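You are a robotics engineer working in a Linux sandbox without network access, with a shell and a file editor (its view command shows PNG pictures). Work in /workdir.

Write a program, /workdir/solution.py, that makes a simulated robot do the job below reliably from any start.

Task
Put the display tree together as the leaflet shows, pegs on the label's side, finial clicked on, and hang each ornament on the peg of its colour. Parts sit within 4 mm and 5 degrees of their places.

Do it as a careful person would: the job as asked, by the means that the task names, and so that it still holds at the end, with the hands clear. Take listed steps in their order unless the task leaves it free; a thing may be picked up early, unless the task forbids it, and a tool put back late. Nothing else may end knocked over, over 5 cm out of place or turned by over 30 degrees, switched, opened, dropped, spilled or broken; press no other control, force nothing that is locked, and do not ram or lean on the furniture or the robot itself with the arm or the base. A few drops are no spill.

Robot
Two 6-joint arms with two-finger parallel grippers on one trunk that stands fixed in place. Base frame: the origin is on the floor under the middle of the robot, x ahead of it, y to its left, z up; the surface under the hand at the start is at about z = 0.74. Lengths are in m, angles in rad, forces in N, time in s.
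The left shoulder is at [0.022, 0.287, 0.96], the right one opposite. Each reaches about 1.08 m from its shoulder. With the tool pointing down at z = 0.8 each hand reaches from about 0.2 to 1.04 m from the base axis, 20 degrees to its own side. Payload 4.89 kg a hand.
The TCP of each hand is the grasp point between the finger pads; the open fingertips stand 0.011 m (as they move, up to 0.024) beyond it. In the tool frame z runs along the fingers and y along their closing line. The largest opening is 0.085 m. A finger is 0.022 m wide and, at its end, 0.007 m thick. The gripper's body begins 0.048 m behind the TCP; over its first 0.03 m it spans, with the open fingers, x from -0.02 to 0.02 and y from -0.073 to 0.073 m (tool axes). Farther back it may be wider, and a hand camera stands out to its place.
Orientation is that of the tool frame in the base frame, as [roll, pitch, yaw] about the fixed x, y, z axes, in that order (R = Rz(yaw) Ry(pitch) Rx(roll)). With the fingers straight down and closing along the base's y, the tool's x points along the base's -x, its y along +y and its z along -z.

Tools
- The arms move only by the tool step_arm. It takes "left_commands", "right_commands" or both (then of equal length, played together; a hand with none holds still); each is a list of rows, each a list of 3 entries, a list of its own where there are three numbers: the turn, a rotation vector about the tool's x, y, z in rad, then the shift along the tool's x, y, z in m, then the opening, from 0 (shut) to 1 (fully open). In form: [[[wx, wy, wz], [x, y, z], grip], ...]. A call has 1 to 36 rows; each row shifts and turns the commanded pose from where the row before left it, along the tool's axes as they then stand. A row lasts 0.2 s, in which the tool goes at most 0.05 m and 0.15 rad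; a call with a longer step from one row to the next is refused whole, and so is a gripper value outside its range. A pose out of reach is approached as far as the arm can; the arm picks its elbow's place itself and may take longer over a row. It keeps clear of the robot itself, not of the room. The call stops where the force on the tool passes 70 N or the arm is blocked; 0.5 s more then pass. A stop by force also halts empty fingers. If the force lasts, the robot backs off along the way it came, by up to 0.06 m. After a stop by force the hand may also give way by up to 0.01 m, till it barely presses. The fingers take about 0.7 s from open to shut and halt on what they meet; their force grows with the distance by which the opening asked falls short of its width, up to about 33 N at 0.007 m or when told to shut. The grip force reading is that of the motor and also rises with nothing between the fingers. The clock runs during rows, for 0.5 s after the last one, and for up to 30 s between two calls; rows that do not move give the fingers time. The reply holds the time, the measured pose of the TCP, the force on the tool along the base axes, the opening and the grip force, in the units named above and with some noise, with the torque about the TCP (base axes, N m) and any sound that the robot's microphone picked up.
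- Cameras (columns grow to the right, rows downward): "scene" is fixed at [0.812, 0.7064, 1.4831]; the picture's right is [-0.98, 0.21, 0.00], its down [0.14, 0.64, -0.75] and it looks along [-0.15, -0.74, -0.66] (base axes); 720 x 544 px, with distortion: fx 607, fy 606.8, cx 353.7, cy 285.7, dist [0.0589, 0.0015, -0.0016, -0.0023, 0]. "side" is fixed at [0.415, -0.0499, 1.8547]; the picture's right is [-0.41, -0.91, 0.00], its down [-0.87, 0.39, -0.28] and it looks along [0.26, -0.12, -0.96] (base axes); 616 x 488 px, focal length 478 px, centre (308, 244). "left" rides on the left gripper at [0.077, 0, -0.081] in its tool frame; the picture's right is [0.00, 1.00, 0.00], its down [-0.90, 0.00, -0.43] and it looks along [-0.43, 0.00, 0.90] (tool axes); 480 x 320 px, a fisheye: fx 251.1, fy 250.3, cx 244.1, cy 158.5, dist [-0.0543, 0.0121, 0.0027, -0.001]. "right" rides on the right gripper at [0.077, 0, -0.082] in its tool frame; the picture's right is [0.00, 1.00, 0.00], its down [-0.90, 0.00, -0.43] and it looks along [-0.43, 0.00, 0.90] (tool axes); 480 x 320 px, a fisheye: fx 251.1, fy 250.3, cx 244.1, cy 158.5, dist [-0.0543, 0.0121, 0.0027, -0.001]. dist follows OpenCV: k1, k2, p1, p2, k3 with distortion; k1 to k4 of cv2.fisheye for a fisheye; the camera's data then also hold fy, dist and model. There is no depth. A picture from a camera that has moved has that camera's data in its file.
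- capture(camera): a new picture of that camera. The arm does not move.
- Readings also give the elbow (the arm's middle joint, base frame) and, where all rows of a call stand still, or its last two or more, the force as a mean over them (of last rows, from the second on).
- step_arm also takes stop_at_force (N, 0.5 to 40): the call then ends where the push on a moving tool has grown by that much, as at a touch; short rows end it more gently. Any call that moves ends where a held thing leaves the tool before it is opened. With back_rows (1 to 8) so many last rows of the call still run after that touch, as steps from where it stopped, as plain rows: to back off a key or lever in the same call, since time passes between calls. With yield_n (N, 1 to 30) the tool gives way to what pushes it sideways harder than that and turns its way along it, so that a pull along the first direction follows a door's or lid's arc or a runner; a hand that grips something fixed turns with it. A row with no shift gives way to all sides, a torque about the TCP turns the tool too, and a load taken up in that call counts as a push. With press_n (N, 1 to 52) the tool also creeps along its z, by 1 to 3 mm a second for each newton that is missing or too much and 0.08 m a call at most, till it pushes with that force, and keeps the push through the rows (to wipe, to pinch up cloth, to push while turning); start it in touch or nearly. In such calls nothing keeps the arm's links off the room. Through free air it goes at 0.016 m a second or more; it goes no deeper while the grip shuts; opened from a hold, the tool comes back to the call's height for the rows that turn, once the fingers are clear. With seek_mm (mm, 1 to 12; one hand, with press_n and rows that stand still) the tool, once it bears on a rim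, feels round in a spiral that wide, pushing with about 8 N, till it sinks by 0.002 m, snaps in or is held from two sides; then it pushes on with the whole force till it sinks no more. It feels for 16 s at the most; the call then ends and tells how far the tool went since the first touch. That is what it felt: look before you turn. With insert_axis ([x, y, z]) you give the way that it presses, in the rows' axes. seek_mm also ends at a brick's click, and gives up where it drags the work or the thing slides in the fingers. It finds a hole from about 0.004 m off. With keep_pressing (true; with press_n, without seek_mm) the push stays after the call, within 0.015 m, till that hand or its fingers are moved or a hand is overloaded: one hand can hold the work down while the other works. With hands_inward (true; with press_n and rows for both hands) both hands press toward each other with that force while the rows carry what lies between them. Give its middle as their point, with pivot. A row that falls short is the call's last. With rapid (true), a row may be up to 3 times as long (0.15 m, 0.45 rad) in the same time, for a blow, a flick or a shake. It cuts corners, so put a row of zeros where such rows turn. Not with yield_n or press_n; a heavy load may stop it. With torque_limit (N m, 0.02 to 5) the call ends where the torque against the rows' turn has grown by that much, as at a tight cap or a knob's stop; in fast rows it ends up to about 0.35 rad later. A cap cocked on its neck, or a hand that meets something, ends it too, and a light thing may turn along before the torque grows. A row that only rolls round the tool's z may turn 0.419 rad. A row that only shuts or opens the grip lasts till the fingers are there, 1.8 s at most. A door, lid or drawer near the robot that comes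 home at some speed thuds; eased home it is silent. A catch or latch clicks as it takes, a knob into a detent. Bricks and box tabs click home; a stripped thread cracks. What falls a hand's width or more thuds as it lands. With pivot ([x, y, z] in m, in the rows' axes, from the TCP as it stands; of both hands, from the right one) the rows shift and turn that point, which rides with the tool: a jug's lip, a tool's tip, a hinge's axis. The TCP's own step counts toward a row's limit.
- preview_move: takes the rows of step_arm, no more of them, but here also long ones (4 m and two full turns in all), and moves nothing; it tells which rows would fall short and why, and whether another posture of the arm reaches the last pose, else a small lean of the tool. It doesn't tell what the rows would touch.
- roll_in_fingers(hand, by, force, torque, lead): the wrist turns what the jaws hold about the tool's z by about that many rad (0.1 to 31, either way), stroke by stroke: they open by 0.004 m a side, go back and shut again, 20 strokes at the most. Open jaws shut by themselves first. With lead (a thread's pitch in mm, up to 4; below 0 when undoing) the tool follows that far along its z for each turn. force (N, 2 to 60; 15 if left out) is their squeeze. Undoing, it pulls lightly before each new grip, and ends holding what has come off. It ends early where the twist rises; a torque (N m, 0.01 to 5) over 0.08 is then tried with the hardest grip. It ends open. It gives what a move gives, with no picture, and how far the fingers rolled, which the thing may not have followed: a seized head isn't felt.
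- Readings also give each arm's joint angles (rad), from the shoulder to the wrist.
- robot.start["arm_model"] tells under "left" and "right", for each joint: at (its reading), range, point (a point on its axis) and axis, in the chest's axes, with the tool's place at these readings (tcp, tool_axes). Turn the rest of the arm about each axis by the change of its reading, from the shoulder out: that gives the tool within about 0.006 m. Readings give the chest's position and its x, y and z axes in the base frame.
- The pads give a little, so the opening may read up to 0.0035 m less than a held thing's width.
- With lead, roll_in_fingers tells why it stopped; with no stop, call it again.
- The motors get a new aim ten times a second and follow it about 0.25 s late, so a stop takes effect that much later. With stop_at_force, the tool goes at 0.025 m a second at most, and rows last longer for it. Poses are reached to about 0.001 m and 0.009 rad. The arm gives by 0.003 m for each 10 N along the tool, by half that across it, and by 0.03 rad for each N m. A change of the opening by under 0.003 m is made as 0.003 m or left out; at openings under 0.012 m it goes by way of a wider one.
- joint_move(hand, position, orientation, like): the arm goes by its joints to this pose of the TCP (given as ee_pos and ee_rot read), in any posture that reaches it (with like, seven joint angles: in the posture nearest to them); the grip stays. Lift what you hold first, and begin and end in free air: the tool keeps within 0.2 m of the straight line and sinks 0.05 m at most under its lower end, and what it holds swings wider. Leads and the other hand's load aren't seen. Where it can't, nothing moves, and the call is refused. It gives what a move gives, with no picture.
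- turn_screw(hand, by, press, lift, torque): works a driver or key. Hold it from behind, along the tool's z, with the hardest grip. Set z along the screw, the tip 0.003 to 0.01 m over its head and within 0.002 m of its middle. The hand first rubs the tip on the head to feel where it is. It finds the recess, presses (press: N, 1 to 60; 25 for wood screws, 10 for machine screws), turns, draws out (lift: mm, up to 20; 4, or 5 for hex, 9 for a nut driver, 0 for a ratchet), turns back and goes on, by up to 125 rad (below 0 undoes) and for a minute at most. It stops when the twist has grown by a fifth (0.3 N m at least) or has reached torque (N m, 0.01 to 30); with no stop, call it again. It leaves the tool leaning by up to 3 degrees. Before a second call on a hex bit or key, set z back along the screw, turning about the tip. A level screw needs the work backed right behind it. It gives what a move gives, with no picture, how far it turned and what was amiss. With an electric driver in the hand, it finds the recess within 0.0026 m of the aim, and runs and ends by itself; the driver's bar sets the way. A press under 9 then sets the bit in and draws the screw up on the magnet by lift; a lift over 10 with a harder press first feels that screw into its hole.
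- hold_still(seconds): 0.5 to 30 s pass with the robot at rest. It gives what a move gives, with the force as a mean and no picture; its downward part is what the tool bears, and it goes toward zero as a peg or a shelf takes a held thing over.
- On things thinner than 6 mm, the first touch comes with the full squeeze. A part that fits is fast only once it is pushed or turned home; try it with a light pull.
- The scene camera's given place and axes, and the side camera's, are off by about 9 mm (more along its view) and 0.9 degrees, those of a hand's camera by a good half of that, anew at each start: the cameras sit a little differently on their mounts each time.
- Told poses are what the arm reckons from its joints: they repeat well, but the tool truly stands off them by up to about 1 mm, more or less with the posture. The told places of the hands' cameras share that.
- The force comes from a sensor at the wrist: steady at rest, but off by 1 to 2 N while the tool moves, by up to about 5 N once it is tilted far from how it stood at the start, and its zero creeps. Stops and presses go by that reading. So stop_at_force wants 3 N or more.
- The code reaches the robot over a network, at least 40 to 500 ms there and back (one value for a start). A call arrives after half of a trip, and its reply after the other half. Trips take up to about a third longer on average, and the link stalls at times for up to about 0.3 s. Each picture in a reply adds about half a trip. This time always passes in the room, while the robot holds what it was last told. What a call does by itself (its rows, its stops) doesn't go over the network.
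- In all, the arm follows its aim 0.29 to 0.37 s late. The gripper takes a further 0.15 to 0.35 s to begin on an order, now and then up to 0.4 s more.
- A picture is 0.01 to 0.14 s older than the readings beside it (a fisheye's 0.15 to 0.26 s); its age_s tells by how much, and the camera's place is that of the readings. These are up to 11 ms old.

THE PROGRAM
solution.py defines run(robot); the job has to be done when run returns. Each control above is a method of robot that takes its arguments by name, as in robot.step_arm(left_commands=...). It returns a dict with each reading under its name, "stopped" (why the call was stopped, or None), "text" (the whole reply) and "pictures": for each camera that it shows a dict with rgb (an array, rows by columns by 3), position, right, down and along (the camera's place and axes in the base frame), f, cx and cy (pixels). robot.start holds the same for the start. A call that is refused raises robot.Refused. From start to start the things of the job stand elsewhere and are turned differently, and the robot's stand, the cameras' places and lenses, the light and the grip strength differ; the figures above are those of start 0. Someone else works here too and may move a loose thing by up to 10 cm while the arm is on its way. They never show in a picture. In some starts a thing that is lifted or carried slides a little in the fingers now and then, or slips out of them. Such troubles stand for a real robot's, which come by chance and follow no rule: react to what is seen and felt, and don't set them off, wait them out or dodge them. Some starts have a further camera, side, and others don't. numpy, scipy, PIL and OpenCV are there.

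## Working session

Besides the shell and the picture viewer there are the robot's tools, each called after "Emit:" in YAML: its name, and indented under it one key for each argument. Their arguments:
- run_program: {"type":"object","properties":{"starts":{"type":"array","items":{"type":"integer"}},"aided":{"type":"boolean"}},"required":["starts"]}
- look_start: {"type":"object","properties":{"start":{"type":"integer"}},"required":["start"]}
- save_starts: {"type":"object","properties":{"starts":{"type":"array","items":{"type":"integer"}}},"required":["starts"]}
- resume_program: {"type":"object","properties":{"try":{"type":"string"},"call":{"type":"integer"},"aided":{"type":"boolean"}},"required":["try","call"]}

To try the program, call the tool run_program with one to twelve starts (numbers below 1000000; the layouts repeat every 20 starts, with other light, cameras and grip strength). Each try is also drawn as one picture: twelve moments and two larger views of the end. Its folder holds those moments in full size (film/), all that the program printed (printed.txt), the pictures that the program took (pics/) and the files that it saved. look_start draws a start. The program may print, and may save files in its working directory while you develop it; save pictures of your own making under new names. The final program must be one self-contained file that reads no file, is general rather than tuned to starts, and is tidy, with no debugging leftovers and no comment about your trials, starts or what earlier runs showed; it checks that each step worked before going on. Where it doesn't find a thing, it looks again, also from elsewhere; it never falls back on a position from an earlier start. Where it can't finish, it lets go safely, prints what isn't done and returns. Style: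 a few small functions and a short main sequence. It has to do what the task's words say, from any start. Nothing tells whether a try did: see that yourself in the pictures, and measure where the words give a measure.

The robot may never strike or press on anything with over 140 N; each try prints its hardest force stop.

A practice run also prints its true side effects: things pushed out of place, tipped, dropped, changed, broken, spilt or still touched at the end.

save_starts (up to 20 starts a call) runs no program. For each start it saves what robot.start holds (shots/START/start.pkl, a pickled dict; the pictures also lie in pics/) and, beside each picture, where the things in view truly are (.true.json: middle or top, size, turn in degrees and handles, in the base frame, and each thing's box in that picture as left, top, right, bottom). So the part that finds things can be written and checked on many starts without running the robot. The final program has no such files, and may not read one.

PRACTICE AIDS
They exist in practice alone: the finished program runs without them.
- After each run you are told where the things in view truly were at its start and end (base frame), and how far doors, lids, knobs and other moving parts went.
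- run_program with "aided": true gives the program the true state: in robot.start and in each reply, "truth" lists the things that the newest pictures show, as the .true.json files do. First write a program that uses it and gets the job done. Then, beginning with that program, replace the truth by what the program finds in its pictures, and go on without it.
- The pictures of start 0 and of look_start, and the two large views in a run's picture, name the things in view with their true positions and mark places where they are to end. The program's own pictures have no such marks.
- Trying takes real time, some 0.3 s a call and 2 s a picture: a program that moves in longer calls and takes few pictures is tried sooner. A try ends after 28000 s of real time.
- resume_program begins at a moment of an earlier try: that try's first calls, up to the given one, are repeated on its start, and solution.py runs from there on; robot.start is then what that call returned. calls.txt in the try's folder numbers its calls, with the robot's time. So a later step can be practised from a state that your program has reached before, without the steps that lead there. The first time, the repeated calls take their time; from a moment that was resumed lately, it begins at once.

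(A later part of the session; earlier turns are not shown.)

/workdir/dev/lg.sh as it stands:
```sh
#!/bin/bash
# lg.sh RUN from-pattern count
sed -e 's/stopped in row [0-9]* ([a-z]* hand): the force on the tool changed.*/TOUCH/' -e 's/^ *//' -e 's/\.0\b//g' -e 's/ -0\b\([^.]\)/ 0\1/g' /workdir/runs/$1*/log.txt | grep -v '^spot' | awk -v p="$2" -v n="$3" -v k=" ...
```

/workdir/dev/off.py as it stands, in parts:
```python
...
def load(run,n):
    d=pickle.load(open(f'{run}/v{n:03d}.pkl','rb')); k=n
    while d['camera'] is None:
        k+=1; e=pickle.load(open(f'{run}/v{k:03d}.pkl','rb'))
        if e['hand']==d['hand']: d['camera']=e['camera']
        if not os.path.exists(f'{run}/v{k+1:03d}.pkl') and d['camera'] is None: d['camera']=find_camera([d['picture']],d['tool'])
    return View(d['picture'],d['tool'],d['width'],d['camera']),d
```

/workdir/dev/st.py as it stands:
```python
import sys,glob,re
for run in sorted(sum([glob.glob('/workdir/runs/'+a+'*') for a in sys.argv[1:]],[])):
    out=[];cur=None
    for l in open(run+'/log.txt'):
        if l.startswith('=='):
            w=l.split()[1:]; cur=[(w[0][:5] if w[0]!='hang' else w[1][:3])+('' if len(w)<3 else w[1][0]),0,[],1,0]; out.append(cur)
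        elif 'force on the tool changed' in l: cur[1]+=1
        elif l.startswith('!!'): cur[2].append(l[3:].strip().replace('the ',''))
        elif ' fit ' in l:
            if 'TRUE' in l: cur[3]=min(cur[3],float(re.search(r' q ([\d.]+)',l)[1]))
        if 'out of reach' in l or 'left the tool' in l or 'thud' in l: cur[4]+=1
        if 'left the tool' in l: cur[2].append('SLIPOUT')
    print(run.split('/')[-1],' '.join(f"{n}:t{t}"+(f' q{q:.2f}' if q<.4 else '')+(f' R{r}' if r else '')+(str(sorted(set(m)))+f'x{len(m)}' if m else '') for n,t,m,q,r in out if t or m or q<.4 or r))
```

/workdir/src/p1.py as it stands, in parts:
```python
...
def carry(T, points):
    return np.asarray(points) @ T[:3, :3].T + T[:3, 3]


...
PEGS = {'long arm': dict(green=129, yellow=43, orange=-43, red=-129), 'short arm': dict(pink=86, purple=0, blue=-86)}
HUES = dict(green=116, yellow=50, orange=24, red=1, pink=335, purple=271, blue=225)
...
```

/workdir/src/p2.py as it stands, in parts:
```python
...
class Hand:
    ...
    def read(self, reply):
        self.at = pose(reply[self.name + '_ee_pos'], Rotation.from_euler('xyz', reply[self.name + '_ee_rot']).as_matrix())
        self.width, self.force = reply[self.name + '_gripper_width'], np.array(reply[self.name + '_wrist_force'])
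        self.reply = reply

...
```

Emit:
run_program:
  starts: [23,24,25,26,27,29]
  aided: true

```text
start 23: the program ran to its end; ended at 833 s after 332 calls; force stops 0; side effects: none; picture: runs/022_start23/film.png
truly, at the start (base frame, m): tree foot middle [0.866, -0.091, 0.755], turned 81.0 degrees; stepped mast middle [0.75, 0.254, 0.755], turned -90.0 degrees; red ornament middle [0.574, -0.377, 0.749], turned -90.0 degrees; orange ornament middle [0.807, -0.403, 0.744], turned 161.0 degrees; yellow ornament middle [0.574, -0.297, 0.749], turned -86.0 degrees; green ornament middle [0.679, -0.247, 0.749], turned 97.0 degrees; long peg arm middle [0.666, 0.225, 0.753], turned -90.0 degrees; blue ornament middle [0.574, -0.218, 0.749], turned -91.0 degrees; purple ornament middle [0.574, -0.457, 0.749], turned -86.0 degrees; pink ornament middle [0.695, -0.448, 0.749], turned -178.0 degrees; short peg arm middle [0.592, 0.225, 0.753], turned -90.0 degrees; gold finial middle [0.731, -0.062, 0.756], turned -27.0 degrees; stick tray middle [0.67, 0.225, 0.744], turned -90.0 degrees; ornament tray middle [0.626, -0.338, 0.744], turned -90.0 degrees; yellow fabric paint middle [0.66, 0.45, 0.779], turned -60.0 degrees
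truly, at the end (base frame, m): tree foot middle [0.769, -0.027, 0.755], turned 1.0 degrees; stepped mast middle [0.769, -0.028, 0.86], turned 0.0 degrees; red ornament middle [0.64, -0.055, 0.833], turned 5.0 degrees; orange ornament middle [0.726, -0.055, 0.834], turned 7.0 degrees; yellow ornament middle [0.812, -0.056, 0.834], turned 1.0 degrees; green ornament middle [0.898, -0.053, 0.834], turned 0.0 degrees; long peg arm middle [0.769, -0.043, 0.861], turned 0.0 degrees; blue ornament middle [0.683, -0.055, 0.923], turned -5.0 degrees; purple ornament middle [0.769, -0.054, 0.923], turned 1.0 degrees; pink ornament middle [0.855, -0.05, 0.924], turned 24.0 degrees; short peg arm middle [0.769, -0.043, 0.951], turned 0.0 degrees; gold finial middle [0.769, -0.028, 0.976], turned -27.0 degrees; fabric paint caddy middle [0.575, 0.52, 0.753], turned -90.0 degrees
Trying again: the right hand did not get through
Trying again: the right hand did not get through
Trying again: the right hand did not get through
The tree is done.

start 24: the program ran to its end; ended at 850 s after 317 calls; force stops 0; side effects: none; picture: runs/022_start24/film.png
truly, at the start (base frame, m): tree foot middle [0.868, -0.104, 0.755], turned -91.0 degrees; stepped mast middle [0.804, 0.197, 0.755], turned -89.0 degrees; red ornament middle [0.653, -0.443, 0.749], turned -87.0 degrees; orange ornament middle [0.756, -0.512, 0.749], turned 178.0 degrees; yellow ornament middle [0.649, -0.362, 0.749], turned -83.0 degrees; green ornament middle [0.736, -0.287, 0.749], turned 40.0 degrees; long peg arm middle [0.721, 0.167, 0.753], turned -89.0 degrees; blue ornament middle [0.645, -0.283, 0.749], turned -88.0 degrees; purple ornament middle [0.657, -0.522, 0.749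], turned -83.0 degrees; pink ornament middle [0.844, -0.471, 0.748], turned 120.0 degrees; short peg arm middle [0.647, 0.167, 0.753], turned -89.0 degrees; gold finial middle [0.758, -0.044, 0.756], turned 166.0 degrees; ornament tray middle [0.703, -0.4, 0.744], turned -87.0 degrees; stick tray middle [0.724, 0.168, 0.744], turned -89.0 degrees
truly, at the end (base frame, m): tree foot middle [0.781, -0.088, 0.755], turned -1.0 degrees; stepped mast middle [0.78, -0.089, 0.86], turned 179.0 degrees; red ornament middle [0.651, -0.113, 0.833], turned 10.0 degrees; orange ornament middle [0.737, -0.109, 0.834], turned 8.0 degrees; yellow ornament middle [0.822, -0.117, 0.834], turned -1.0 degrees; green ornament middle [0.908, -0.118, 0.834], turned -1.0 degrees; long peg arm middle [0.78, -0.105, 0.861], turned -1.0 degrees; blue ornament middle [0.693, -0.116, 0.923], turned -14.0 degrees; purple ornament middle [0.78, -0.115, 0.923], turned 2.0 degrees; pink ornament middle [0.866, -0.114, 0.924], turned 19.0 degrees; short peg arm middle [0.78, -0.104, 0.951], turned -2.0 degrees; gold finial middle [0.78, -0.089, 0.975], turned 167.0 degrees
The tree is done.

start 25: the program ran to its end; ended at 997 s after 386 calls; force stops 0; side effects: none; picture: runs/022_start25/film.png
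truly, at the start (base frame, m): tree foot middle [0.935, -0.055, 0.755], turned -97.0 degrees; stepped mast middle [0.805, 0.188, 0.755], turned -89.0 degrees; red ornament middle [0.663, -0.415, 0.749], turned -90.0 degrees; orange ornament middle [0.752, -0.343, 0.749], turned 66.0 degrees; yellow ornament middle [0.663, -0.334, 0.749], turned -86.0 degrees; green ornament middle [0.858, -0.457, 0.744], turned -168.0 degrees; long peg arm middle [0.722, 0.159, 0.753], turned -89.0 degrees; blue ornament middle [0.663, -0.255, 0.749], turned -91.0 degrees; purple ornament middle [0.663, -0.494, 0.749], turned -86.0 degrees; pink ornament middle [0.852, -0.278, 0.748], turned 118.0 degrees; short peg arm middle [0.648, 0.158, 0.753], turned -89.0 degrees; gold finial middle [0.775, -0.124, 0.756], turned -179.0 degrees; ornament tray middle [0.715, -0.375, 0.744], turned -90.0 degrees; stick tray middle [0.726, 0.159, 0.744], turned -89.0 degrees
truly, at the end (base frame, m): tree foot middle [0.773, -0.097, 0.755], turned 3.0 degrees; stepped mast middle [0.773, -0.098, 0.86], turned -87.0 degrees; red ornament middle [0.646, -0.129, 0.831], turned 0.0 degrees; orange ornament middle [0.732, -0.127, 0.833], turned 2.0 degrees; yellow ornament middle [0.818, -0.122, 0.835], turned 12.0 degrees; green ornament middle [0.858, -0.457, 0.744], turned -168.0 degrees; long peg arm middle [0.774, -0.113, 0.861], turned 2.0 degrees; blue ornament middle [0.689, -0.131, 0.922], turned 10.0 degrees; purple ornament middle [0.774, -0.124, 0.923], turned 10.0 degrees; pink ornament middle [0.86, -0.122, 0.923], turned 4.0 degrees; short peg arm middle [0.773, -0.113, 0.95], turned 3.0 degrees; gold finial middle [0.773, -0.098, 0.976], turned -177.0 degrees
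Trying again: something is in the way of the green
Trying again: something is in the way of the green
Trying again: something is in the way of the green
Trying again: something is in the way of the green
Trying again: something is in the way of the green
Trying again: something is in the way of the green
Not on the tree: green

start 26: the program ran to its end; ended at 978 s after 366 calls; force stops 0; side effects: none; picture: runs/022_start26/film.png
truly, at the start (base frame, m): tree foot middle [0.915, -0.1, 0.755], turned -90.0 degrees; stepped mast middle [0.85, 0.203, 0.755], turned -90.0 degrees; red ornament middle [0.722, -0.425, 0.749], turned -87.0 degrees; orange ornament middle [0.844, -0.41, 0.749], turned 101.0 degrees; yellow ornament middle [0.718, -0.344, 0.749], turned -83.0 degrees; green ornament middle [0.909, -0.279, 0.744], turned -32.0 degrees; long peg arm middle [0.767, 0.175, 0.753], turned -90.0 degrees; blue ornament middle [0.714, -0.265, 0.749], turned -88.0 degrees; purple ornament middle [0.726, -0.504, 0.749], turned -83.0 degrees; pink ornament middle [0.819, -0.504, 0.749], turned 65.0 degrees; short peg arm middle [0.693, 0.175, 0.753], turned -90.0 degrees; gold finial middle [0.811, -0.189, 0.756], turned 65.0 degrees; ornament tray middle [0.772, -0.382, 0.744], turned -87.0 degrees; stick tray middle [0.77, 0.175, 0.744], turned -90.0 degrees
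truly, at the end (base frame, m): tree foot middle [0.774, -0.08, 0.755], turned -2.0 degrees; stepped mast middle [0.773, -0.081, 0.86], turned -92.0 degrees; red ornament middle [0.644, -0.103, 0.834], turned 8.0 degrees; orange ornament middle [0.73, -0.104, 0.834], turned 6.0 degrees; yellow ornament middle [0.816, -0.109, 0.834], turned 5.0 degrees; green ornament middle [0.902, -0.112, 0.834], turned -13.0 degrees; long peg arm middle [0.773, -0.096, 0.861], turned -2.0 degrees; blue ornament middle [0.687, -0.107, 0.923], turned -16.0 degrees; purple ornament middle [0.773, -0.105, 0.923], turned 0.0 degrees; pink ornament middle [0.859, -0.106, 0.923], turned -7.0 degrees; short peg arm middle [0.773, -0.096, 0.951], turned -1.0 degrees; gold finial middle [0.773, -0.081, 0.975], turned 49.0 degrees
Trying again: the green is no longer there
The tree is done.

start 27: the program ran to its end; ended at 925 s after 329 calls; force stops 0; side effects: none; picture: runs/022_start27/film.png
truly, at the start (base frame, m): tree foot middle [0.817, -0.075, 0.755], turned 0.0 degrees; stepped mast middle [0.7, 0.204, 0.755], turned -90.0 degrees; red ornament middle [0.555, -0.438, 0.749], turned -88.0 degrees; orange ornament middle [0.766, -0.26, 0.744], turned -106.0 degrees; yellow ornament middle [0.552, -0.358, 0.749], turned -84.0 degrees; green ornament middle [0.766, -0.384, 0.744], turned -45.0 degrees; long peg arm middle [0.616, 0.175, 0.753], turned -90.0 degrees; blue ornament middle [0.549, -0.278, 0.749], turned -89.0 degrees; purple ornament middle [0.558, -0.517, 0.749], turned -84.0 degrees; pink ornament middle [0.66, -0.359, 0.749], turned -4.0 degrees; short peg arm middle [0.542, 0.175, 0.753], turned -90.0 degrees; gold finial middle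 [0.667, -0.03, 0.756], turned 120.0 degrees; ornament tray middle [0.606, -0.396, 0.744], turned -88.0 degrees; stick tray middle [0.62, 0.175, 0.744], turned -90.0 degrees; yellow fabric paint middle [0.61, 0.4, 0.779], turned -60.0 degrees; leaflet middle [0.987, -0.394, 0.873], turned -81.0 degrees
truly, at the end (base frame, m): tree foot middle [0.661, -0.08, 0.755], turned 0.0 degrees; stepped mast middle [0.66, -0.08, 0.86], turned 180.0 degrees; red ornament middle [0.531, -0.105, 0.834], turned 12.0 degrees; orange ornament middle [0.617, -0.106, 0.834], turned 0.0 degrees; yellow ornament middle [0.703, -0.106, 0.834], turned 11.0 degrees; green ornament middle [0.789, -0.106, 0.834], turned 1.0 degrees; long peg arm middle [0.66, -0.095, 0.861], turned 0.0 degrees; blue ornament middle [0.574, -0.111, 0.923], turned -13.0 degrees; purple ornament middle [0.66, -0.104, 0.923], turned -4.0 degrees; pink ornament middle [0.746, -0.108, 0.923], turned 5.0 degrees; short peg arm middle [0.66, -0.096, 0.951], turned 0.0 degrees; gold finial middle [0.66, -0.08, 0.975], turned 118.0 degrees; fabric paint caddy middle [0.525, 0.47, 0.753], turned -90.0 degrees; yellow fabric paint middle [0.61, 0.4, 0.779], turned -60.0 degrees; pink fabric paint middle [0.61, 0.465, 0.779], turned -75.0 degrees; orange fabric paint middle [0.61, 0.53, 0.779], turned -90.0 degrees
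The tree is done.

start 29: the program ran to its end; ended at 877 s after 315 calls; force stops 0; side effects: none; picture: runs/022_start29/film.png
truly, at the start (base frame, m): tree foot middle [0.764, -0.154, 0.755], turned -90.0 degrees; stepped mast middle [0.68, 0.147, 0.755], turned -88.0 degrees; red ornament middle [0.565, -0.476, 0.749], turned -87.0 degrees; orange ornament middle [0.685, -0.426, 0.749], turned -106.0 degrees; yellow ornament middle [0.56, -0.395, 0.749], turned -83.0 degrees; green ornament middle [0.655, -0.351, 0.749], turned -89.0 degrees; long peg arm middle [0.598, 0.116, 0.753], turned -88.0 degrees; blue ornament middle [0.556, -0.316, 0.749], turned -88.0 degrees; purple ornament middle [0.57, -0.555, 0.749], turned -83.0 degrees; pink ornament middle [0.701, -0.528, 0.749], turned -149.0 degrees; short peg arm middle [0.524, 0.113, 0.753], turned -88.0 degrees; gold finial middle [0.767, -0.02, 0.756], turned -70.0 degrees; ornament tray middle [0.615, -0.433, 0.744], turned -87.0 degrees; stick tray middle [0.601, 0.116, 0.744], turned -88.0 degrees
truly, at the end (base frame, m): tree foot middle [0.677, -0.136, 0.755], turned 1.0 degrees; stepped mast middle [0.677, -0.136, 0.86], turned -179.0 degrees; red ornament middle [0.548, -0.164, 0.834], turned 11.0 degrees; orange ornament middle [0.634, -0.163, 0.834], turned -5.0 degrees; yellow ornament middle [0.72, -0.163, 0.834], turned 1.0 degrees; green ornament middle [0.806, -0.161, 0.834], turned 1.0 degrees; long peg arm middle [0.677, -0.151, 0.861], turned 1.0 degrees; blue ornament middle [0.591, -0.164, 0.923], turned -2.0 degrees; purple ornament middle [0.677, -0.161, 0.923], turned 7.0 degrees; pink ornament middle [0.763, -0.158, 0.924], turned 22.0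 degrees; short peg arm middle [0.677, -0.152, 0.951], turned 1.0 degrees; gold finial middle [0.677, -0.136, 0.975], turned -69.0 degrees; fabric paint caddy middle [0.525, 0.42, 0.753], turned -90.0 degrees; pink fabric paint middle [0.61, 0.415, 0.779], turned -75.0 degrees; orange fabric paint middle [0.61, 0.48, 0.779], turned -90.0 degrees; yellow fabric paint middle [0.61, 0.35, 0.779], turned -60.0 degrees
The tree is done.
```

```bash
cd /workdir; python3 dev/st.py 022; dev/lg.sh 022_start25 "== hang green" 34; echo; grep -n -B8 -A5 'did not get' runs/022_start23/log.txt | grep -v spot | cut -c1-260 | head -50
```

```text
022_start23 clear:t1 stand:t1 mountl:t1 q0.20 mounts:t1 q0.17 pin:t0 R8['right hand did not get through']x3 click:t2
022_start24 clear:t1 stand:t1 mountl:t1 q0.26 mounts:t1 q0.18 click:t2
022_start25 clear:t1 stand:t1 move_:t0 R2 mountl:t1 q0.23 gre:t6['something is in way of green']x6 red:t0 q0.36 mounts:t1 q0.19 pin:t0 q0.21 click:t2
022_start26 clear:t1 stand:t1 move_:t0 R2 mountl:t2 q0.18 gre:t0 q0.05 R3['green is no longer there']x1 mounts:t1 q0.15 blu:t0 q0.23['short arm is no longer there']x1 click:t2
022_start27 clear:t1 stand:t1 mountl:t1 q0.18 mounts:t1 q0.15 pin:t0['ring is beside its peg']x1 pur:t1 blu:t0['ring is beside its peg']x1 click:t2
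022_start29 clear:t1 stand:t1 mountl:t1 q0.21 mounts:t1 q0.14 click:t2
== hang green
311 l [379.6 420.3 1130.9|-180 0.1 179.6] off (0.4 0.3 -0.9|-0.4 -0.1 0) F [0.1, -0.5, -0.1] w 44.4 roll -25
316 r [852.5 -427.8 1049.1|-179.8 -0.1 179.7] off (0.2 0.6 0.9|-0.3 0.1 -0.2) F [-1.6, -0.4, 0] w 85.1 roll -11
fit v32 green [855 -447.1 752|-78.6 0 -0] moved (0.9 -0.4 0|-0 0 1.4) q 0.85 TRUE [0.858, -0.457, 0.744] yaw -168 tilt 0 z [0.74, 0.749]
fit v32 orange [761.5 -345.3 752|159 0 -0] moved (-1.2 1 0|-0 0 -1) q 0.66 TRUE [0.752, -0.343, 0.749] yaw 66 tilt 0 z [0.745, 0.754]
fit v32 pink [859.8 -273.6 752.2|-159.6 0 0] moved (1.4 -0.2 0.2|-0 0 0.4) q 0.77 TRUE [0.852, -0.278, 0.748] yaw 118 tilt 6 z [0.739, 0.757]
323 r [853.6 -436.1 827.1|-78.8 -11.7 -179.9] off (-1.7 -0.8 -0.3|0.1 -0.3 0.2) F [-0.9, 0.5, -0.3] w 58.1 roll -109
fit v33 green [856.4 -448.2 748.9|-77.7 -0.7 0] moved (1.4 1.1 -3.1|0 -0.7 0.9) q 0.89 TRUE [0.858, -0.457, 0.744] yaw -168 tilt 0 z [0.74, 0.749]
327 r [854.8 -436.3 779.5|-77.8 -12.3 -179.8] off (-2.3 -1 -1.1|0.2 -0.3 0.1) F [-1, 0, -0.5] w 58.1 roll -110
fit v34 green [856.1 -447.8 748|-77.7 -1 0] moved (-0.4 -0.2 -0.9|-0 -0.4 0) q 0.76 TRUE [0.858, -0.457, 0.744] yaw -168 tilt 0 z [0.74, 0.749]
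329 r [854.7 -438.2 770.1|-77.7 -12.8 179.9] off (1.5 -0.7 -7|-0.1 -0.3 0) F [-1, -0.2, 1.6] w 58.4 roll -110 TOUCH
!! something is in the way of the green
330 r [854.7 -438.1 770.2|-77.7 -12.8 -180] off  F [-1.1, -0.3, 0.9] w 58.4 roll -110
332 r [854.7 -438.1 770.2|-77.7 -12.8 -180] off  F [-0.9, -0.1, 0.7] w 58.4 roll -110
334 r [852.7 -431.7 829.5|-77.8 -12.8 -180] off (-0.1 0.6 -0.2|0.1 0 0.1) F [-0.8, 0.4, -0.5] w 58.4 roll -110
340 r [855.7 -428.4 1049.5|-180 0 179.9] off (0.4 0 0.5|-0.1 0 0) F [-0.9, -0.1, -0.2] w 58.4 roll -10
fit v35 green [855 -447.4 751.7|-78.5 0 -0] moved (-0.6 -1 -0.3|-0 0 1.5) q 0.82 TRUE [0.858, -0.457, 0.744] yaw -168 tilt 0 z [0.74, 0.749]
fit v35 orange [760.6 -347.4 752.4|151.5 0 0] moved (-1.2 -1.1 0.4|0 0 1.5) q 0.62 TRUE [0.752, -0.343, 0.749] yaw 66 tilt 0 z [0.745, 0.754]
fit v35 pink [859.5 -273.3 752.2|-158.5 0 -0] moved (0.2 -0.4 0.2|-0 0 1.5) q 0.66 TRUE [0.852, -0.278, 0.748] yaw 118 tilt 6 z [0.739, 0.757]
347 r [853.4 -439 825.9|-78.4 -11.8 180] off (0.6 -0.1 1.1|0 -0.2 -0.1) F [-0.5, 0.7, 0.7] w 58.1 roll -110
fit v36 green [856.1 -448.2 748.7|-77.4 0.1 -0.4] moved (1 1 -3.1|-0.4 0.1 1.1) q 0.89 TRUE [0.858, -0.457, 0.744] yaw -168 tilt 0 z [0.74, 0.749]
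351 r [854.4 -439.1 778.7|-77.4 -12.3 179.8] off (0 -0.2 0.1|0.2 0.4 0.1) F [-1, 1.1, 0.2] w 58.1 roll -111
fit v37 green [856.3 -447.9 747.9|-77 -0.2 -0.4] moved (-0.3 0.2 -0.7|0.1 -0.3 0.4) q 0.71 TRUE [0.858, -0.457, 0.744] yaw -168 tilt 0 z [0.74, 0.749]
353 r [854.6 -438.9 769.8|-77.4 -12.3 179.6] off (1.7 -0.3 -6.5|-0.1 0.1 0.5) F [-1, 0.7, 1.1] w 58.4 roll -111 TOUCH
!! something is in the way of the green
354 r [854.6 -438.9 769.9|-77.4 -12.3 179.8] off  F [-0.7, 0.6, 0.1] w 58.4 roll -111
356 r [854.6 -438.9 769.9|-77.4 -12.3 179.8] off  F [-0.6, 0.4, 0.2] w 58.4 roll -111
358 r [853 -432.9 829.2|-77.4 -12.3 179.8] off (0.2 0.5 0|0.2 -0.1 0) F [-0.5, 0.5, 0.2] w 58.4 roll -110
364 r [855.9 -429.2 1049.3|179.9 0.3 180] off (0.4 -0.8 0.7|-0 -0.3 0.1) F [-0.7, 0.3, 0] w 58.4 roll -10
fit v38 green [854.8 -447.5 751.5|-78.8 0 -0] moved (-0.6 -1.4 -0.5|-0 0 1.2) q 0.86 TRUE [0.858, -0.457, 0.744] yaw -168 tilt 0 z [0.74, 0.749]
fit v38 orange [760.7 -345.5 752.2|158.4 0 -0] moved (-0.3 0.4 0.2|-0 0 -1.6) q 0.67 TRUE [0.752, -0.343, 0.749] yaw 66 tilt 0 z [0.745, 0.754]
fit v38 pink [859.4 -272.9 751.9|-151.3 0 -0] moved (-0.2 -0.4 -0.1|-0 0 -1.3) q 0.64 TRUE [0.852, -0.278, 0.748] yaw 118 tilt 6 z [0.739, 0.757]
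371 r [853.6 -439.3 826.3|-78.8 -11.8 -179.9] off (1 -0.4 0.6|0.1 -0.2 -0.1) F [-0.7, 0.9, -0.2] w 58.1 roll -109
fit v39 green [856.4 -448.5 748.7|-77.6 0 0] moved (1.2 1.3 -2.8|-0 0 1.2) q 0.87 TRUE [0.858, -0.457, 0.744] yaw -168 tilt 0 z [0.74, 0.749]

390-      fit v68 pink [856.4 -75.6 927.2|91.6 -51.0 0.0] moved (0.0 0.0 -0.1|0.0 0.0 0.1) q 0.77 TRUE [0.856, -0.067, 0.932] yaw 2.0 tilt 49 z [0.903, 0.96]
391-      fit v68 pink [856.6 -75.0 926.4|92.3 -52.3 0.0] moved (-0.2 -0.2 -1.0|0.6 -1.3 0.5) q 0.78 TRUE [0.856, -0.067, 0.932] yaw 2.0 tilt 49 z [0.903, 0.96]
392-      fit v68 short arm [768.8 -25.6 958.5|1.8 0.4 1.1] moved (-0.2 0.1 -0.2|-0.0 0.2 0.3) q 0.78 TRUE [0.77, -0.043, 0.951] yaw 1.0 tilt 0 z [0.943, 0.959]
393-  623 r [866.2 -95.4 926.6|169.0 -53.6 124.0] off (-0.3 0.3 0.3|-0.1 -0.1 0.2) F [-0.3, 3.0, 0.6] w 47.3 roll 12
394-  625 r [866.2 -95.4 926.6|169.0 -53.6 124.0] off  F [-0.3, 3.3, 0.1] w 63.9 roll 12
395-  626 r [875.8 -131.0 939.7|168.6 -53.1 124.4] off (0.7 -1.0 41.2|0.0 -0.6 -0.1) F [0.0, 3.0, 0.7] w 63.9 roll 9 right hand out of reach, approached as far as the arm can: row 2 (row 2: joint 3 at its end (1 is at the shoulder); short by 0.041 m and 0.0 ra
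396-  627 r [874.1 -130.5 966.7|168.1 -53.1 124.4] off (81.7 -109.1 79.6|-75.0 -7.6 118.9) F [-0.4, 2.9, 0.4] w 85.2 roll 10 right hand out of reach, approached as far as the arm can: row 2 (row 2: joint 3 at its end (1 is at the shoulder); short by 0.028 m an
397-  628 r [871.1 -129.7 968.2|169.2 -51.6 124.4] off (80.6 -106.1 78.2|-73.6 -7.9 117.6) F [-1.3, 3.0, 0.8] w 85.2 roll 9 right hand out of reach, approached as far as the arm can: row 1 (row 1: joint 3 at its end (1 is at the shoulder); short by 0.006 m and
398:!! the right hand did not get through
399-  630 r [870.8 -129.6 967.7|169.3 -51.7 124.3] off  F [-0.7, 2.6, 0.2] w 85.2 roll 9
400-  631 r [870.8 -129.6 967.7|169.3 -51.7 124.3] off  F [-0.6, 2.7, 0.5] w 85.2 roll 9
401-  632 r [868.5 -130.2 994.0|168.7 -51.7 124.3] off (76.6 -103.5 52.7|-73.8 -8.3 118.0) F [-0.7, 3.2, 0.2] w 85.2 roll 9 right hand out of reach, approached as far as the arm can: row 2 (row 2: joint 3 at its end (1 is at the shoulder); short by 0.028 m and
402-  633 r [865.2 -129.1 994.8|169.8 -50.3 124.4] off (75.3 -100.2 52.2|-72.6 -8.4 116.7) F [-0.2, 2.8, 0.3] w 85.2 roll 8 right hand out of reach, approached as far as the arm can: row 1 (row 1: joint 3 at its end (1 is at the shoulder); short by 0.005 m and
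403:!! the right hand did not get through
404-  635 r [865.6 -129.3 995.1|169.7 -50.2 124.5] off  F [-0.1, 2.6, 0.3] w 85.2 roll 8
405-  637 r [865.6 -129.2 995.1|169.7 -50.2 124.5] off  F [-0.2, 2.6, 0.3] w 85.2 roll 8
406-  638 r [863.6 -128.6 1012.9|169.7 -49.7 124.3] off (71.6 -98.6 34.4|-72.2 -9.0 116.6) F [-0.8, 3.6, 0.9] w 85.2 roll 8 right hand out of reach, approached as far as the arm can: row 1 (row 1: joint 3 at its end (1 is at the shoulder); short by 0.01 m and 
407-  638 r [861.2 -127.6 1013.3|170.9 -48.4 124.0] off (70.5 -96.2 34.2|-71.2 -9.3 115.3) F [-0.4, 3.0, 0.3] w 85.2 roll 7 right hand out of reach, approached as far as the arm can: row 1 (row 1: joint 3 at its end (1 is at the shoulder); short by 0.004 m and
408:!! the right hand did not get through
409-  640 r [861.4 -127.6 1013.4|170.9 -48.4 124.0] off  F [-0.6, 3.1, 0.5] w 85.2 roll 7
410-  642 r [861.4 -127.6 1013.4|170.9 -48.4 124.0] off  F [-0.5, 3.4, 0.5] w 85.2 roll 7
411-  643 r [859.0 -128.5 1030.6|170.6 -48.2 124.1] off (-89.9 -101.0 19.4|-56.3 40.0 31.7) F [-0.5, 2.5, -0.1] w 85.2 roll 8 right hand out of reach, approached as far as the arm can: row 2 (row 2: joint 3 at its end (1 is at the shoulder); short by 0.019 m a
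412-  646 r [769.5 -27.0 1050.9|179.9 -0.1 -179.9] off (-0.4 0.5 -0.9|0.1 0.1 0.1) F [0.4, 1.4, -0.2] w 85.2 roll 20
```

```bash
cd /workdir; f() { grep -v '^ *spot' runs/$1/log.txt | sed -e 's/stopped in row [0-9]* ([a-z]* hand): the force on the tool changed.*/TOUCH/' -e 's/^ *//' -e 's/\.0\b//g' -e 's/ z \[.*//' | grep -B$3 -A$4 "$2" | cut -c1-200; echo; }; f 022_start26 '!! the green' 5 7; f 022_start26 '!! the short' 12 14; f 022_start27 '!! the ring' 9 3
```

```text
335 r [888.3 -283.9 1050|94.5 2.8 -176.8] off (-66.4 -9.2 -214.1|-5.8 6.3 -66.3) F [0.6, 0, 0.2] w 58.3 roll 87 right hand out of reach, approached as far as the arm can: row 16 (row 16: joint 3 at it
338 r [909.9 -283.1 826.5|28 12.1 -179.9] off (-0.8 0.3 0.4|0 -0.1 -0.2) F [0.6, 0.2, 0.7] w 58.3 roll 154
fit v33 green [903.3 -287 748.1|58.2 -0.6 -0.6] moved (0.4 -1 -3.5|-0.6 -0.6 0.4) q 0.81 TRUE [0.909, -0.279, 0.744] yaw -32 tilt 0
343 r [909.5 -282.5 778.7|28.5 11.8 179.8] off (-1.6 -1 -0|-0.1 -0.6 -0.3) F [0.2, 0.2, 0.7] w 58.3 roll 154
fit v34 green [903.4 -286.5 747.8|58.5 -0.7 -0.5] moved (0.5 0.2 -0.3|0 -0.1 0.3) q 0.05 TRUE [0.948, -0.338, 0.744] yaw -31 tilt 0
!! the green is no longer there
345 r [909.4 -282.5 778.7|28.5 11.8 179.8] off  F [0.2, 0.1, 0.7] w 58.3 roll 154
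347 r [909.4 -282.5 778.7|28.5 11.8 179.8] off  F [0.5, 0.2, 0.9] w 58.3 roll 154
348 r [915.1 -279.1 837.7|28.5 11.8 179.8] off (-0.8 -1.2 0.3|-0.1 -0.6 -0.3) F [0.5, 0.3, 0.4] w 58.3 roll 154
350 r [913.7 -280 867.6|28.5 11.1 179.9] off (-29.3 7 185.7|21.2 -2.2 150) F [0.4, 0.3, 0.8] w 58.3 roll 154 right hand out of reach, approached as far as the arm can: row 2 (row 2: joint 3 at its end
355 r [868.3 -286.6 1050.2|-180 5.2 -179.8] off (-0 0.4 -0.2|0.2 -0.2 -0) F [0.3, -0.2, -0.5] w 58.3 roll 0
fit v35 green [941.5 -344.4 752.2|59.8 -0 -0] moved (0.5 -0.6 0.2|-0 -0 -0.2) q 0.71 TRUE [0.948, -0.338, 0.744] yaw -31 tilt 0
fit v35 orange [853.7 -407.9 752|-167 0 0] moved (-0.5 -0.4 -0|0 0 3) q 0.99 TRUE [0.844, -0.41, 0.749] yaw 101 tilt 0

837 r [710 -267.4 809|-28.2 10.8 179.8] off (-1.9 -0.6 -0.4|0 -0.1 0.2) F [0.3, 0.2, -0.1] w 47.7 roll -152
849 r [686.9 -165.8 940.4|33.7 -48.9 -125.1] off (0.7 -1 1.1|-0.1 0.1 0.2) F [-4, -4.2, -0.5] w 47.7 roll 90
fit v87 blue [682.8 -151.9 930.7|72.8 -77.2 15.5] moved (-0 0.1 0.1|0.1 0.1 -0) q 0.41 TRUE [0.684, -0.145, 0.937] yaw -1 tilt 74
fit v87 blue [680.8 -149.5 927|69.5 -73 21.4] moved (-3.3 1.9 -3|2.8 3.8 -2.2) q 0.65 TRUE [0.684, -0.145, 0.937] yaw -1 tilt 74
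fit v87 blue [680.9 -149.7 927.1|67 -72.9 23.9] moved (0.2 -0.1 0.2|0 -0.2 -0.7) q 0.66 TRUE [0.684, -0.145, 0.937] yaw -1 tilt 74
fit v87 short arm [773.8 -78.6 959.2|-1.8 3.2 -0.8] moved (0.2 2.3 0.2|-0.1 0.1 0.1) q 0.75 TRUE [0.773, -0.096, 0.951] yaw -2 tilt 3
851 r [688 -157.6 941.9|30.2 -53.6 -123.5] off (0.4 -0.8 0.5|-0.1 0.2 0.2) F [-4, -5, -0.2] w 47.7 roll 90
853 r [688.8 -157.9 941.8|30.2 -53.6 -123.5] off (0.6 0 0.2|-0.1 0.2 0.2) F [-4.5, -4.7, -0.3] w 47.7 roll 90
856 r [688.7 -133.2 938.8|30.2 -53.6 -123.4] off (-0.1 -0.4 0.2|-0.1 0.2 0.2) F [-4.7, -5.3, 0] w 47.7 roll 96
fit v88 blue [684.2 -116.2 926.2|72.4 -77.3 15.9] moved (-0 -0 0|-0 0 -0.1) q 0.68 TRUE [0.686, -0.112, 0.937] yaw -3 tilt 78
fit v88 blue [684.7 -116.9 927.3|73 -77.8 14.6] moved (0.9 -0.5 1|-0.7 -0.4 0.2) q 0.70 TRUE [0.686, -0.112, 0.937] yaw -3 tilt 78
fit v88 short arm [775.6 -74 961.1|-2.7 2.6 -0.8] moved (1.5 4.6 2|-0 -0.6 -0.9) q 0.23 TRUE [0.774, -0.088, 0.952] yaw -7 tilt 2
!! the short arm is no longer there
860 r [688.3 -166.9 944.4|30.2 -53.6 -123.5] off (-0.3 -0.5 0.9|-0.1 0.1 0.3) F [-4.7, -3.9, -0.6] w 47.7 roll 88
fit v89 short arm [773.7 -79.2 958.8|-6.1 0.5 -1] moved (-0.1 -0.6 -0.4|-0 -2.6 -4.4) q 0.75 TRUE [0.772, -0.096, 0.951] yaw -7 tilt 1
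fit v90 blue [683.8 -149.9 931.8|72.1 -77.2 16.2] moved (0 -0 -0|-0 0 -0.1) q 0.65 TRUE [0.686, -0.145, 0.943] yaw -3 tilt 78
fit v90 blue [683.9 -149.9 931.9|70 -76.9 18.2] moved (0.1 -0.1 0.1|-0 0.1 -0.6) q 0.68 TRUE [0.686, -0.145, 0.943] yaw -3 tilt 78
fit v90 short arm [773.5 -79.1 958.8|-6.5 0.3 -1] moved (-0.2 0.1 -0|-0 -0.2 -0.4) q 0.78 TRUE [0.772, -0.096, 0.951] yaw -7 tilt 1
863 r [683.4 -151.1 934.5|28 -56.3 -126.3] off (0 0.6 0.9|0.1 0.4 0.1) F [-4.5, -4.5, -0.3] w 47.7 roll 102
864 r [682.2 -151.9 935.6|28 -56.3 -126.4] off (0.1 -0.8 -0.3|0 0.4 0) F [-4.5, -4.4, -0.4] w 47.7 roll 102
865 r [683.3 -152.2 934.4|28 -56.3 -126.4] off (-0.4 0.8 -0.1|0 0.4 0) F [-4.6, -4.2, -0.4] w 47.7 roll 102
867 r [682.2 -151 935.3|28 -56.3 -126.4] off (0.1 -0.8 0.6|0 0.4 0) F [-4.4, -4.8, -0.3] w 47.7 roll 102
870 r [685 -127.8 932.3|28 -56.3 -126.4] off (-0.5 -0.4 -0.7|0 0.4 0) F [-5, -4.6, -0.8] w 47.7 roll 109
fit v91 blue [682.6 -110.4 919.5|81.5 -77.8 1.7] moved (0 0 -0.1|-0.1 -0 -0.1) q 0.66 TRUE [0.685, -0.106, 0.93] yaw -7 tilt 78
fit v91 blue [682.8 -111 920.4|78.5 -78.2 3.9] moved (0.8 -0.3 0.7|-0.9 -0.4 -0.7) q 0.71 TRUE [0.685, -0.106, 0.93] yaw -7 tilt 78
fit v91 short arm [773.4 -78.7 958.7|-6.4 0.5 -1.1] moved (-0.1 0.3 -0|-0.1 0.1 0.2) q 0.70 TRUE [0.772, -0.096, 0.951] yaw -7 tilt 1
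873 r [685.1 -127.8 930.2|28 -56.3 -126.4] off (-0.3 -0.4 -0.5|-0.2 0.6 0) F [-4.9, -4.4, -0.6] w 47.7 roll 109

657 r [745.6 -170.5 934.7|89.4 -68.5 -179.8] off (0.2 -0.1 -0.9|-0.1 0.1 -0.1) F [-0.2, 0.8, -2.5] w 48 roll 67
fit v67 pink [745.6 -156.6 922.7|89.3 -80.6 0.2] moved (-0.1 0.1 0.2|-0 0.1 0) q 0.70 TRUE [0.746, -0.152, 0.933] yaw -1 tilt 79
fit v67 pink [745.6 -156.7 922.9|88.9 -80.6 0.7] moved (0.1 0.1 0.4|-0 0.1 -0) q 0.72 TRUE [0.746, -0.152, 0.933] yaw -1 tilt 79
fit v67 short arm [659.8 -78.8 959.2|0 -0.1 0.3] moved (-0.6 2.6 1|-0.1 -0.3 0.4) q 0.81 TRUE [0.66, -0.096, 0.951] yaw 0 tilt 0
660 r [745.5 -156.6 934.6|89.9 -68.4 -179.8] off (0.2 -0.4 -0.3|0.1 -0.1 0.1) F [-0.2, 0.7, -2.3] w 48 roll 69
663 r [745.7 -132 933.6|90 -68.4 -179.8] off (1.1 -0.2 -1|0.2 -0.1 0) F [0.3, 0.5, -2] w 48 roll 74
fit v68 pink [745.6 -118.2 921.6|90.2 -80.4 -0] moved (0.1 -0 0|-0 0.1 0) q 0.69 TRUE [0.746, -0.114, 0.932] yaw 0 tilt 79
fit v68 pink [745.6 -118.3 921.9|89.6 -80.4 0.5] moved (0.3 -0 0.2|-0 0.1 -0.1) q 0.71 TRUE [0.746, -0.114, 0.932] yaw 0 tilt 79
fit v68 short arm [657.1 -78 959|5.4 -1.2 0.2] moved (-2.6 0.9 -0.2|-0.1 -1.1 5.4) q 0.67 TRUE [0.659, -0.095, 0.951] yaw 5 tilt 1
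!! the ring is beside its peg
666 r [745.3 -165.5 939.3|89.9 -68.4 -179.8] off (1.3 -0.6 -0.3|0.1 -0.1 0.1) F [0, 1.7, -2.5] w 48 roll 67
fit v69 short arm [660.1 -78.7 959.2|0 -0.1 0.2] moved (2.9 -1 0.1|-0.1 1 -5.4) q 0.70 TRUE [0.661, -0.096, 0.951] yaw 0 tilt 0
fit v70 pink [745.2 -151.7 927.3|90 -80.4 0] moved (0 0 0|0 0 -0) q 0.72 TRUE [0.746, -0.147, 0.938] yaw 0 tilt 79
--
fit v84 blue [572.5 -155.2 929.4|78.8 -77.9 10.6] moved (0 0 0.8|-0.4 -0.5 0.3) q 0.65 TRUE [0.573, -0.15, 0.939] yaw 0 tilt 77
fit v84 short arm [661.5 -78.3 960.2|-0.3 3 -1.3] moved (0.1 2.6 2.4|0.1 0.3 0.4) q 0.71 TRUE [0.661, -0.096, 0.951] yaw -1 tilt 3
799 r [577.5 -155.8 942.1|45.6 -56.8 -135.6] off (0.4 -0.1 0.9|-0.3 0.1 0) F [1, 0.6, -2.2] w 48 roll 80
800 r [577 -156.7 942.5|46.1 -56.8 -135.6] off (0.2 -0.7 -0.1|0.2 -0.1 -0.1) F [0.8, 0.8, -2.1] w 48 roll 79
802 r [577.7 -157.1 941.5|46.1 -56.8 -135.6] off (-0.5 0.4 -0.1|0.2 -0.1 -0.1) F [0.5, 0.7, -1.9] w 48 roll 79
806 r [577.5 -132.6 939.7|46.1 -56.8 -135.6] off (0.1 -0.1 -0.8|0.2 -0.1 -0.1) F [0.3, 0.2, -2.7] w 48 roll 84
fit v85 blue [573.4 -119.1 927.4|76.9 -77.4 13.4] moved (-0 0 0|-0 0.1 0) q 0.66 TRUE [0.574, -0.114, 0.937] yaw 0 tilt 77
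fit v85 blue [573.4 -119.1 927.3|77.7 -77.2 12.6] moved (-0.1 0 -0|0 0.4 0.2) q 0.68 TRUE [0.574, -0.114, 0.937] yaw 0 tilt 77
fit v85 short arm [664.2 -73.5 960.7|-6.3 1 -1.5] moved (2.7 4.8 0.8|-0 -1.8 -6.1) q 0.43 TRUE [0.663, -0.089, 0.952] yaw -5 tilt 3
!! the ring is beside its peg
809 r [578.2 -166.7 946.4|46.1 -56.8 -135.6] off (0 -0.3 -0.9|0.2 -0.1 -0.1) F [0.4, 1.3, -2.3] w 48 roll 77
fit v86 short arm [661.4 -78.8 959.9|-2.5 1.8 -1.4] moved (-2.2 -5.6 -0.9|0 0.7 3.8) q 0.60 TRUE [0.66, -0.096, 0.951] yaw -3 tilt 2
fit v87 blue [574.1 -153.2 934.1|76.9 -77.5 13.3] moved (0 -0 -0.1|-0 -0 0) q 0.65 TRUE [0.575, -0.148, 0.944] yaw 0 tilt 77
```

```bash
cd /workdir; cat dev/show.py; cat dev/off.py | head -60; python3 dev/show.py 022_start27 3 3 67:170,40,150,130 68:170,40,150,130 70:170,40,150,130 67b:170,40,150,130 68b:170,40,150,130 71b:170,40,150,130
```

```text
exec(open('/workdir/dev/off.py').read())
run=glob.glob('/workdir/runs/'+sys.argv[1]+'*')[0]; cols,scale=int(sys.argv[2]),float(sys.argv[3]); th=make_things()
F=pickle.load(open(run+'/fits.pkl','rb')); ims=[]
for a in sys.argv[4:]:
    a,*crop=a.split(':'); bare=a.endswith('b'); n=int(a.rstrip('b')); v,d=load(run,n)
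    items=[] if bare else list({f[1]:(th[f[1]],f[3]) for f in F if f[0]==n and f[1] in th}.values())
    im=draw(v,items,scale)
    if crop: x,y,w,h=[int(int(c)*scale) for c in crop[0].split(',')]; im=im[y:y+h,x:x+w].copy()
    cv2.putText(im,str(n),(4,14),0,.5,(0,255,255)); ims.append(im)
mont(ims,cols)
import sys,pickle,time,glob,os
exec(open('/workdir/src/p1.py').read())
def view(f,camera):
    r=pickle.load(open(f,'rb')); return View(list(r['pictures'].values())[0],r['tool'],r['width'],camera)
def fmt(T): return f"{np.round(T[:3,3]*1e3,1)} {np.round(Rotation.from_matrix(T[:3,:3]).as_euler('ZYX',degrees=True),1)}"
def true_pose(T,name):
    key={'foot':'tree foot','mast':'stepped mast','long arm':'long peg arm','short arm':'short peg arm','finial':'gold finial'}.get(name,name if 'tray' in name or name=='leaflet' else name+' ornament')
    t=T[key]; P=shift(*t['centre'])@turn(Z,t['yaw'])
    if name=='foot': return P@shift(z=.015)
    if name=='leaflet': return P@shift(0,-.096,-.133)
    if name=='mast': return P@shift(-.0065)
    if 'arm' in name: return P@shift(0,.0155,.008)
    if name=='finial': return P@shift(z=.0017)
    if 'tray' in name: return P@shift(z=.0045)
    return P@turn(Z,90)@shift(-.0095,0,.0045)
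def draw(v,items=(),scale=2):
    im=(255*v.rgb[...,::-1]**0.7).astype(np.uint8).copy()
    im=cv2.resize(im,None,fx=scale,fy=scale,interpolation=cv2.INTER_CUBIC)
    c,_=cv2.findContours(cv2.resize(v.clear,None,fx=scale,fy=scale,interpolation=cv2.INTER_NEAREST),cv2.RETR_LIST,cv2.CHAIN_APPROX_NONE); cv2.drawContours(im,c,-1,(0,0,255),1)
    for th,T in items:
        for p in (v.pixels(carry(T,th.edges(T,v.pose[:3,3])[0]))+.5)*scale-.5: cv2.circle(im,tuple(np.round(p*16).astype(int)),12,(0,255,0),-1,cv2.LINE_AA,4)
    return im
def mont(ims,cols,f='/workdir/view/a.png'):
    ims=list(ims)
    while len(ims)%cols: ims.append(ims[0]*0)
    cv2.imwrite(f,np.vstack([np.hstack(ims[i:i+cols]) for i in range(0,len(ims),cols)]))
def load(run,n):
    d=pickle.load(open(f'{run}/v{n:03d}.pkl','rb')); k=n
    while d['camera'] is None:
        k+=1; e=pickle.load(open(f'{run}/v{k:03d}.pkl','rb'))
        if e['hand']==d['hand']: d['camera']=e['camera']
        if not os.path.exists(f'{run}/v{k+1:03d}.pkl') and d['camera'] is None: d['camera']=find_camera([d['picture']],d['tool'])
    return View(d['picture'],d['tool'],d['width'],d['camera']),d
```

View /workdir/view/a.png

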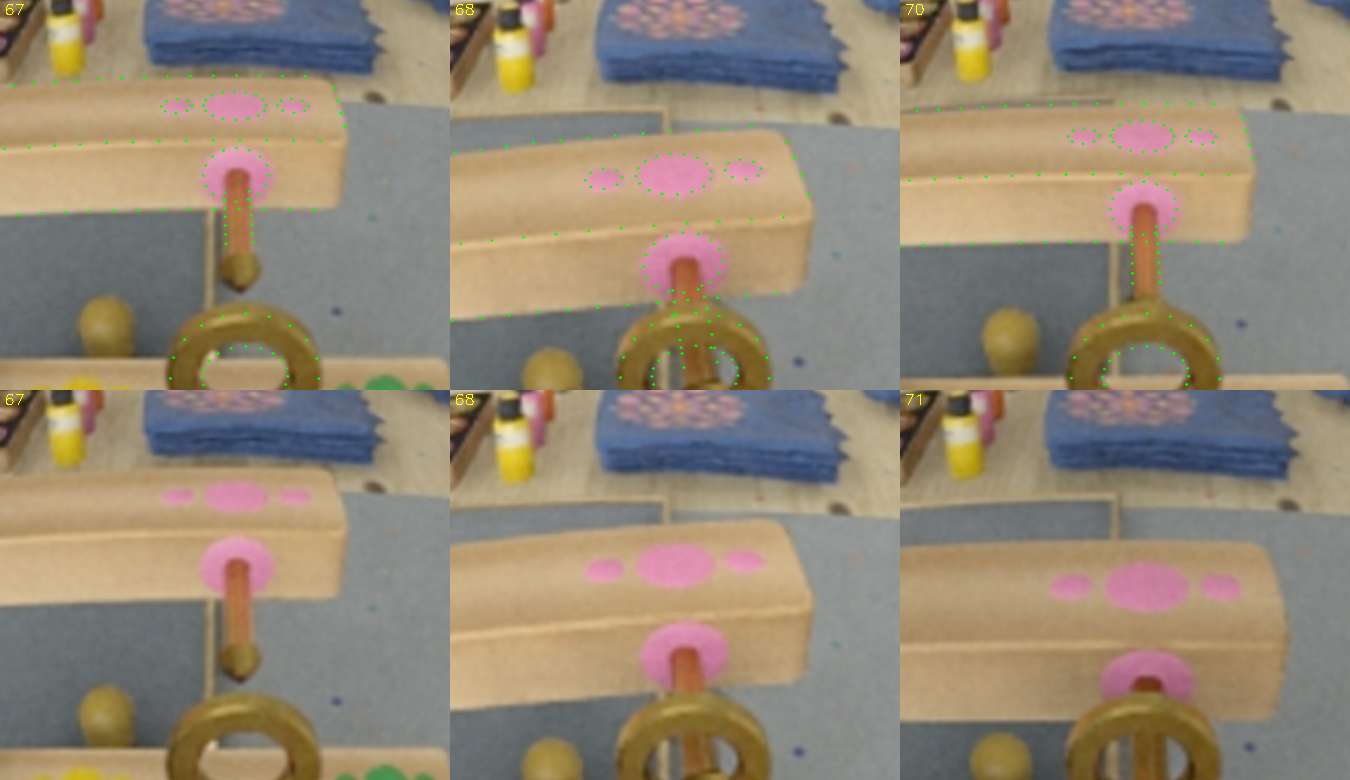

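```bash
cd /workdir; cat > dev/t_thread.py <<'E'
exec(open('/workdir/dev/off.py').read())
KEY={'long arm':'long peg arm','short arm':'short peg arm'}
for run in sorted(sum([glob.glob('/workdir/runs/'+a+'*') for a in sys.argv[1:]],[])):
    F=pickle.load(open(run+'/fits.pkl','rb')); by={}
    for f in F: by.setdefault(f[0],{}).setdefault(f[1],[]).append(f)
    rows=[]
    for n,d in by.items():
        o=[k for k in d if k in HUES]; a=[k for k in d if k in PEGS]
        if len(o)!=1 or len(a)!=1 or d[o[0]][0][3][2,3]<.8 or tuple(d[a[0]][0][5])!=(3,3,1,.2,1,1): continue
        o,a=o[0],a[0]; tr=pickle.load(open(f'{run}/v{n:03d}.pkl','rb'))['truth']
        if o+' ornament' not in tr or KEY[a] not in tr: continue
        O=d[o][-1][3] if len(d[o])==3 else d[o][0][3]; A=d[a][0][3]
        eo=np.array(tr[o+' ornament']['centre'])-carry(O,[.0095,0,-.0045]); ea=np.array(tr[KEY[a]]['centre'])-carry(A,[0,-.0155,-.008])
        rows.append(np.r_[eo,ea,eo-ea]*1e3)
    if rows: rows=np.array(rows); print(run[-11:],len(rows),np.round(rows.mean(0),1),'sd',np.round(rows[:,6:].std(0),1),'dz',np.round(rows[:,8],1))
E
python3 dev/t_thread.py 020 021 022
```

```text
021_start24 6 [ 0.  -0.9  1.7 -0.  -1.   1.   0.1  0.1  0.6] sd [0.5 0.5 0.5] dz [ 1.2  0.4 -0.2  0.9  0.2  1.3]
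021_start27 5 [-0.1 -1.1  1.1  0.  -1.8 -0.7 -0.1  0.8  1.8] sd [0.7 0.4 0.5] dz [1.4 2.8 1.8 1.6 1.4]
021_start28 7 [ 0.8 -0.9  1.5  1.2 -0.9  0.6 -0.4 -0.   0.8] sd [0.6 0.6 1. ] dz [ 0.2 -0.9  1.5  2.3  0.3  1.   1.3]
022_start23 7 [ 0.1 -0.8  0.7 -0.1 -1.2  0.2  0.2  0.4  0.5] sd [0.3 0.6 1. ] dz [-0.7  0.5  1.6  0.8 -0.8  0.2  1.9]
022_start24 7 [ 0.  -0.6  1.5  0.1 -1.2  0.9 -0.1  0.6  0.6] sd [0.6 0.7 0.4] dz [0.4 0.6 0.  1.3 0.2 0.5 1. ]
022_start25 6 [-0.2 -1.6  1.7 -0.1 -1.3  0.3 -0.1 -0.3  1.4] sd [0.6 0.9 0.8] dz [0.5 1.8 2.5 1.9 1.3 0.1]
022_start26 8 [ 0.5 -1.5  1.6  0.3 -1.5 -0.   0.2 -0.   1.7] sd [0.9 0.3 0.9] dz [0.  1.5 1.  2.3 1.6 1.7 2.4 2.9]
022_start27 9 [ 0.2 -1.2  1.5  0.2 -1.6 -0.9 -0.   0.4  2.3] sd [0.7 0.6 1. ] dz [0.5 2.4 3.6 2.6 1.8 2.3 1.2 3.3 3.2]
022_start29 7 [-0.1 -0.8  1.4  0.  -1.  -0.  -0.2  0.2  1.4] sd [0.6 0.6 0.8] dz [1.8 0.5 1.5 2.3 0.  1.3 2.5]
```

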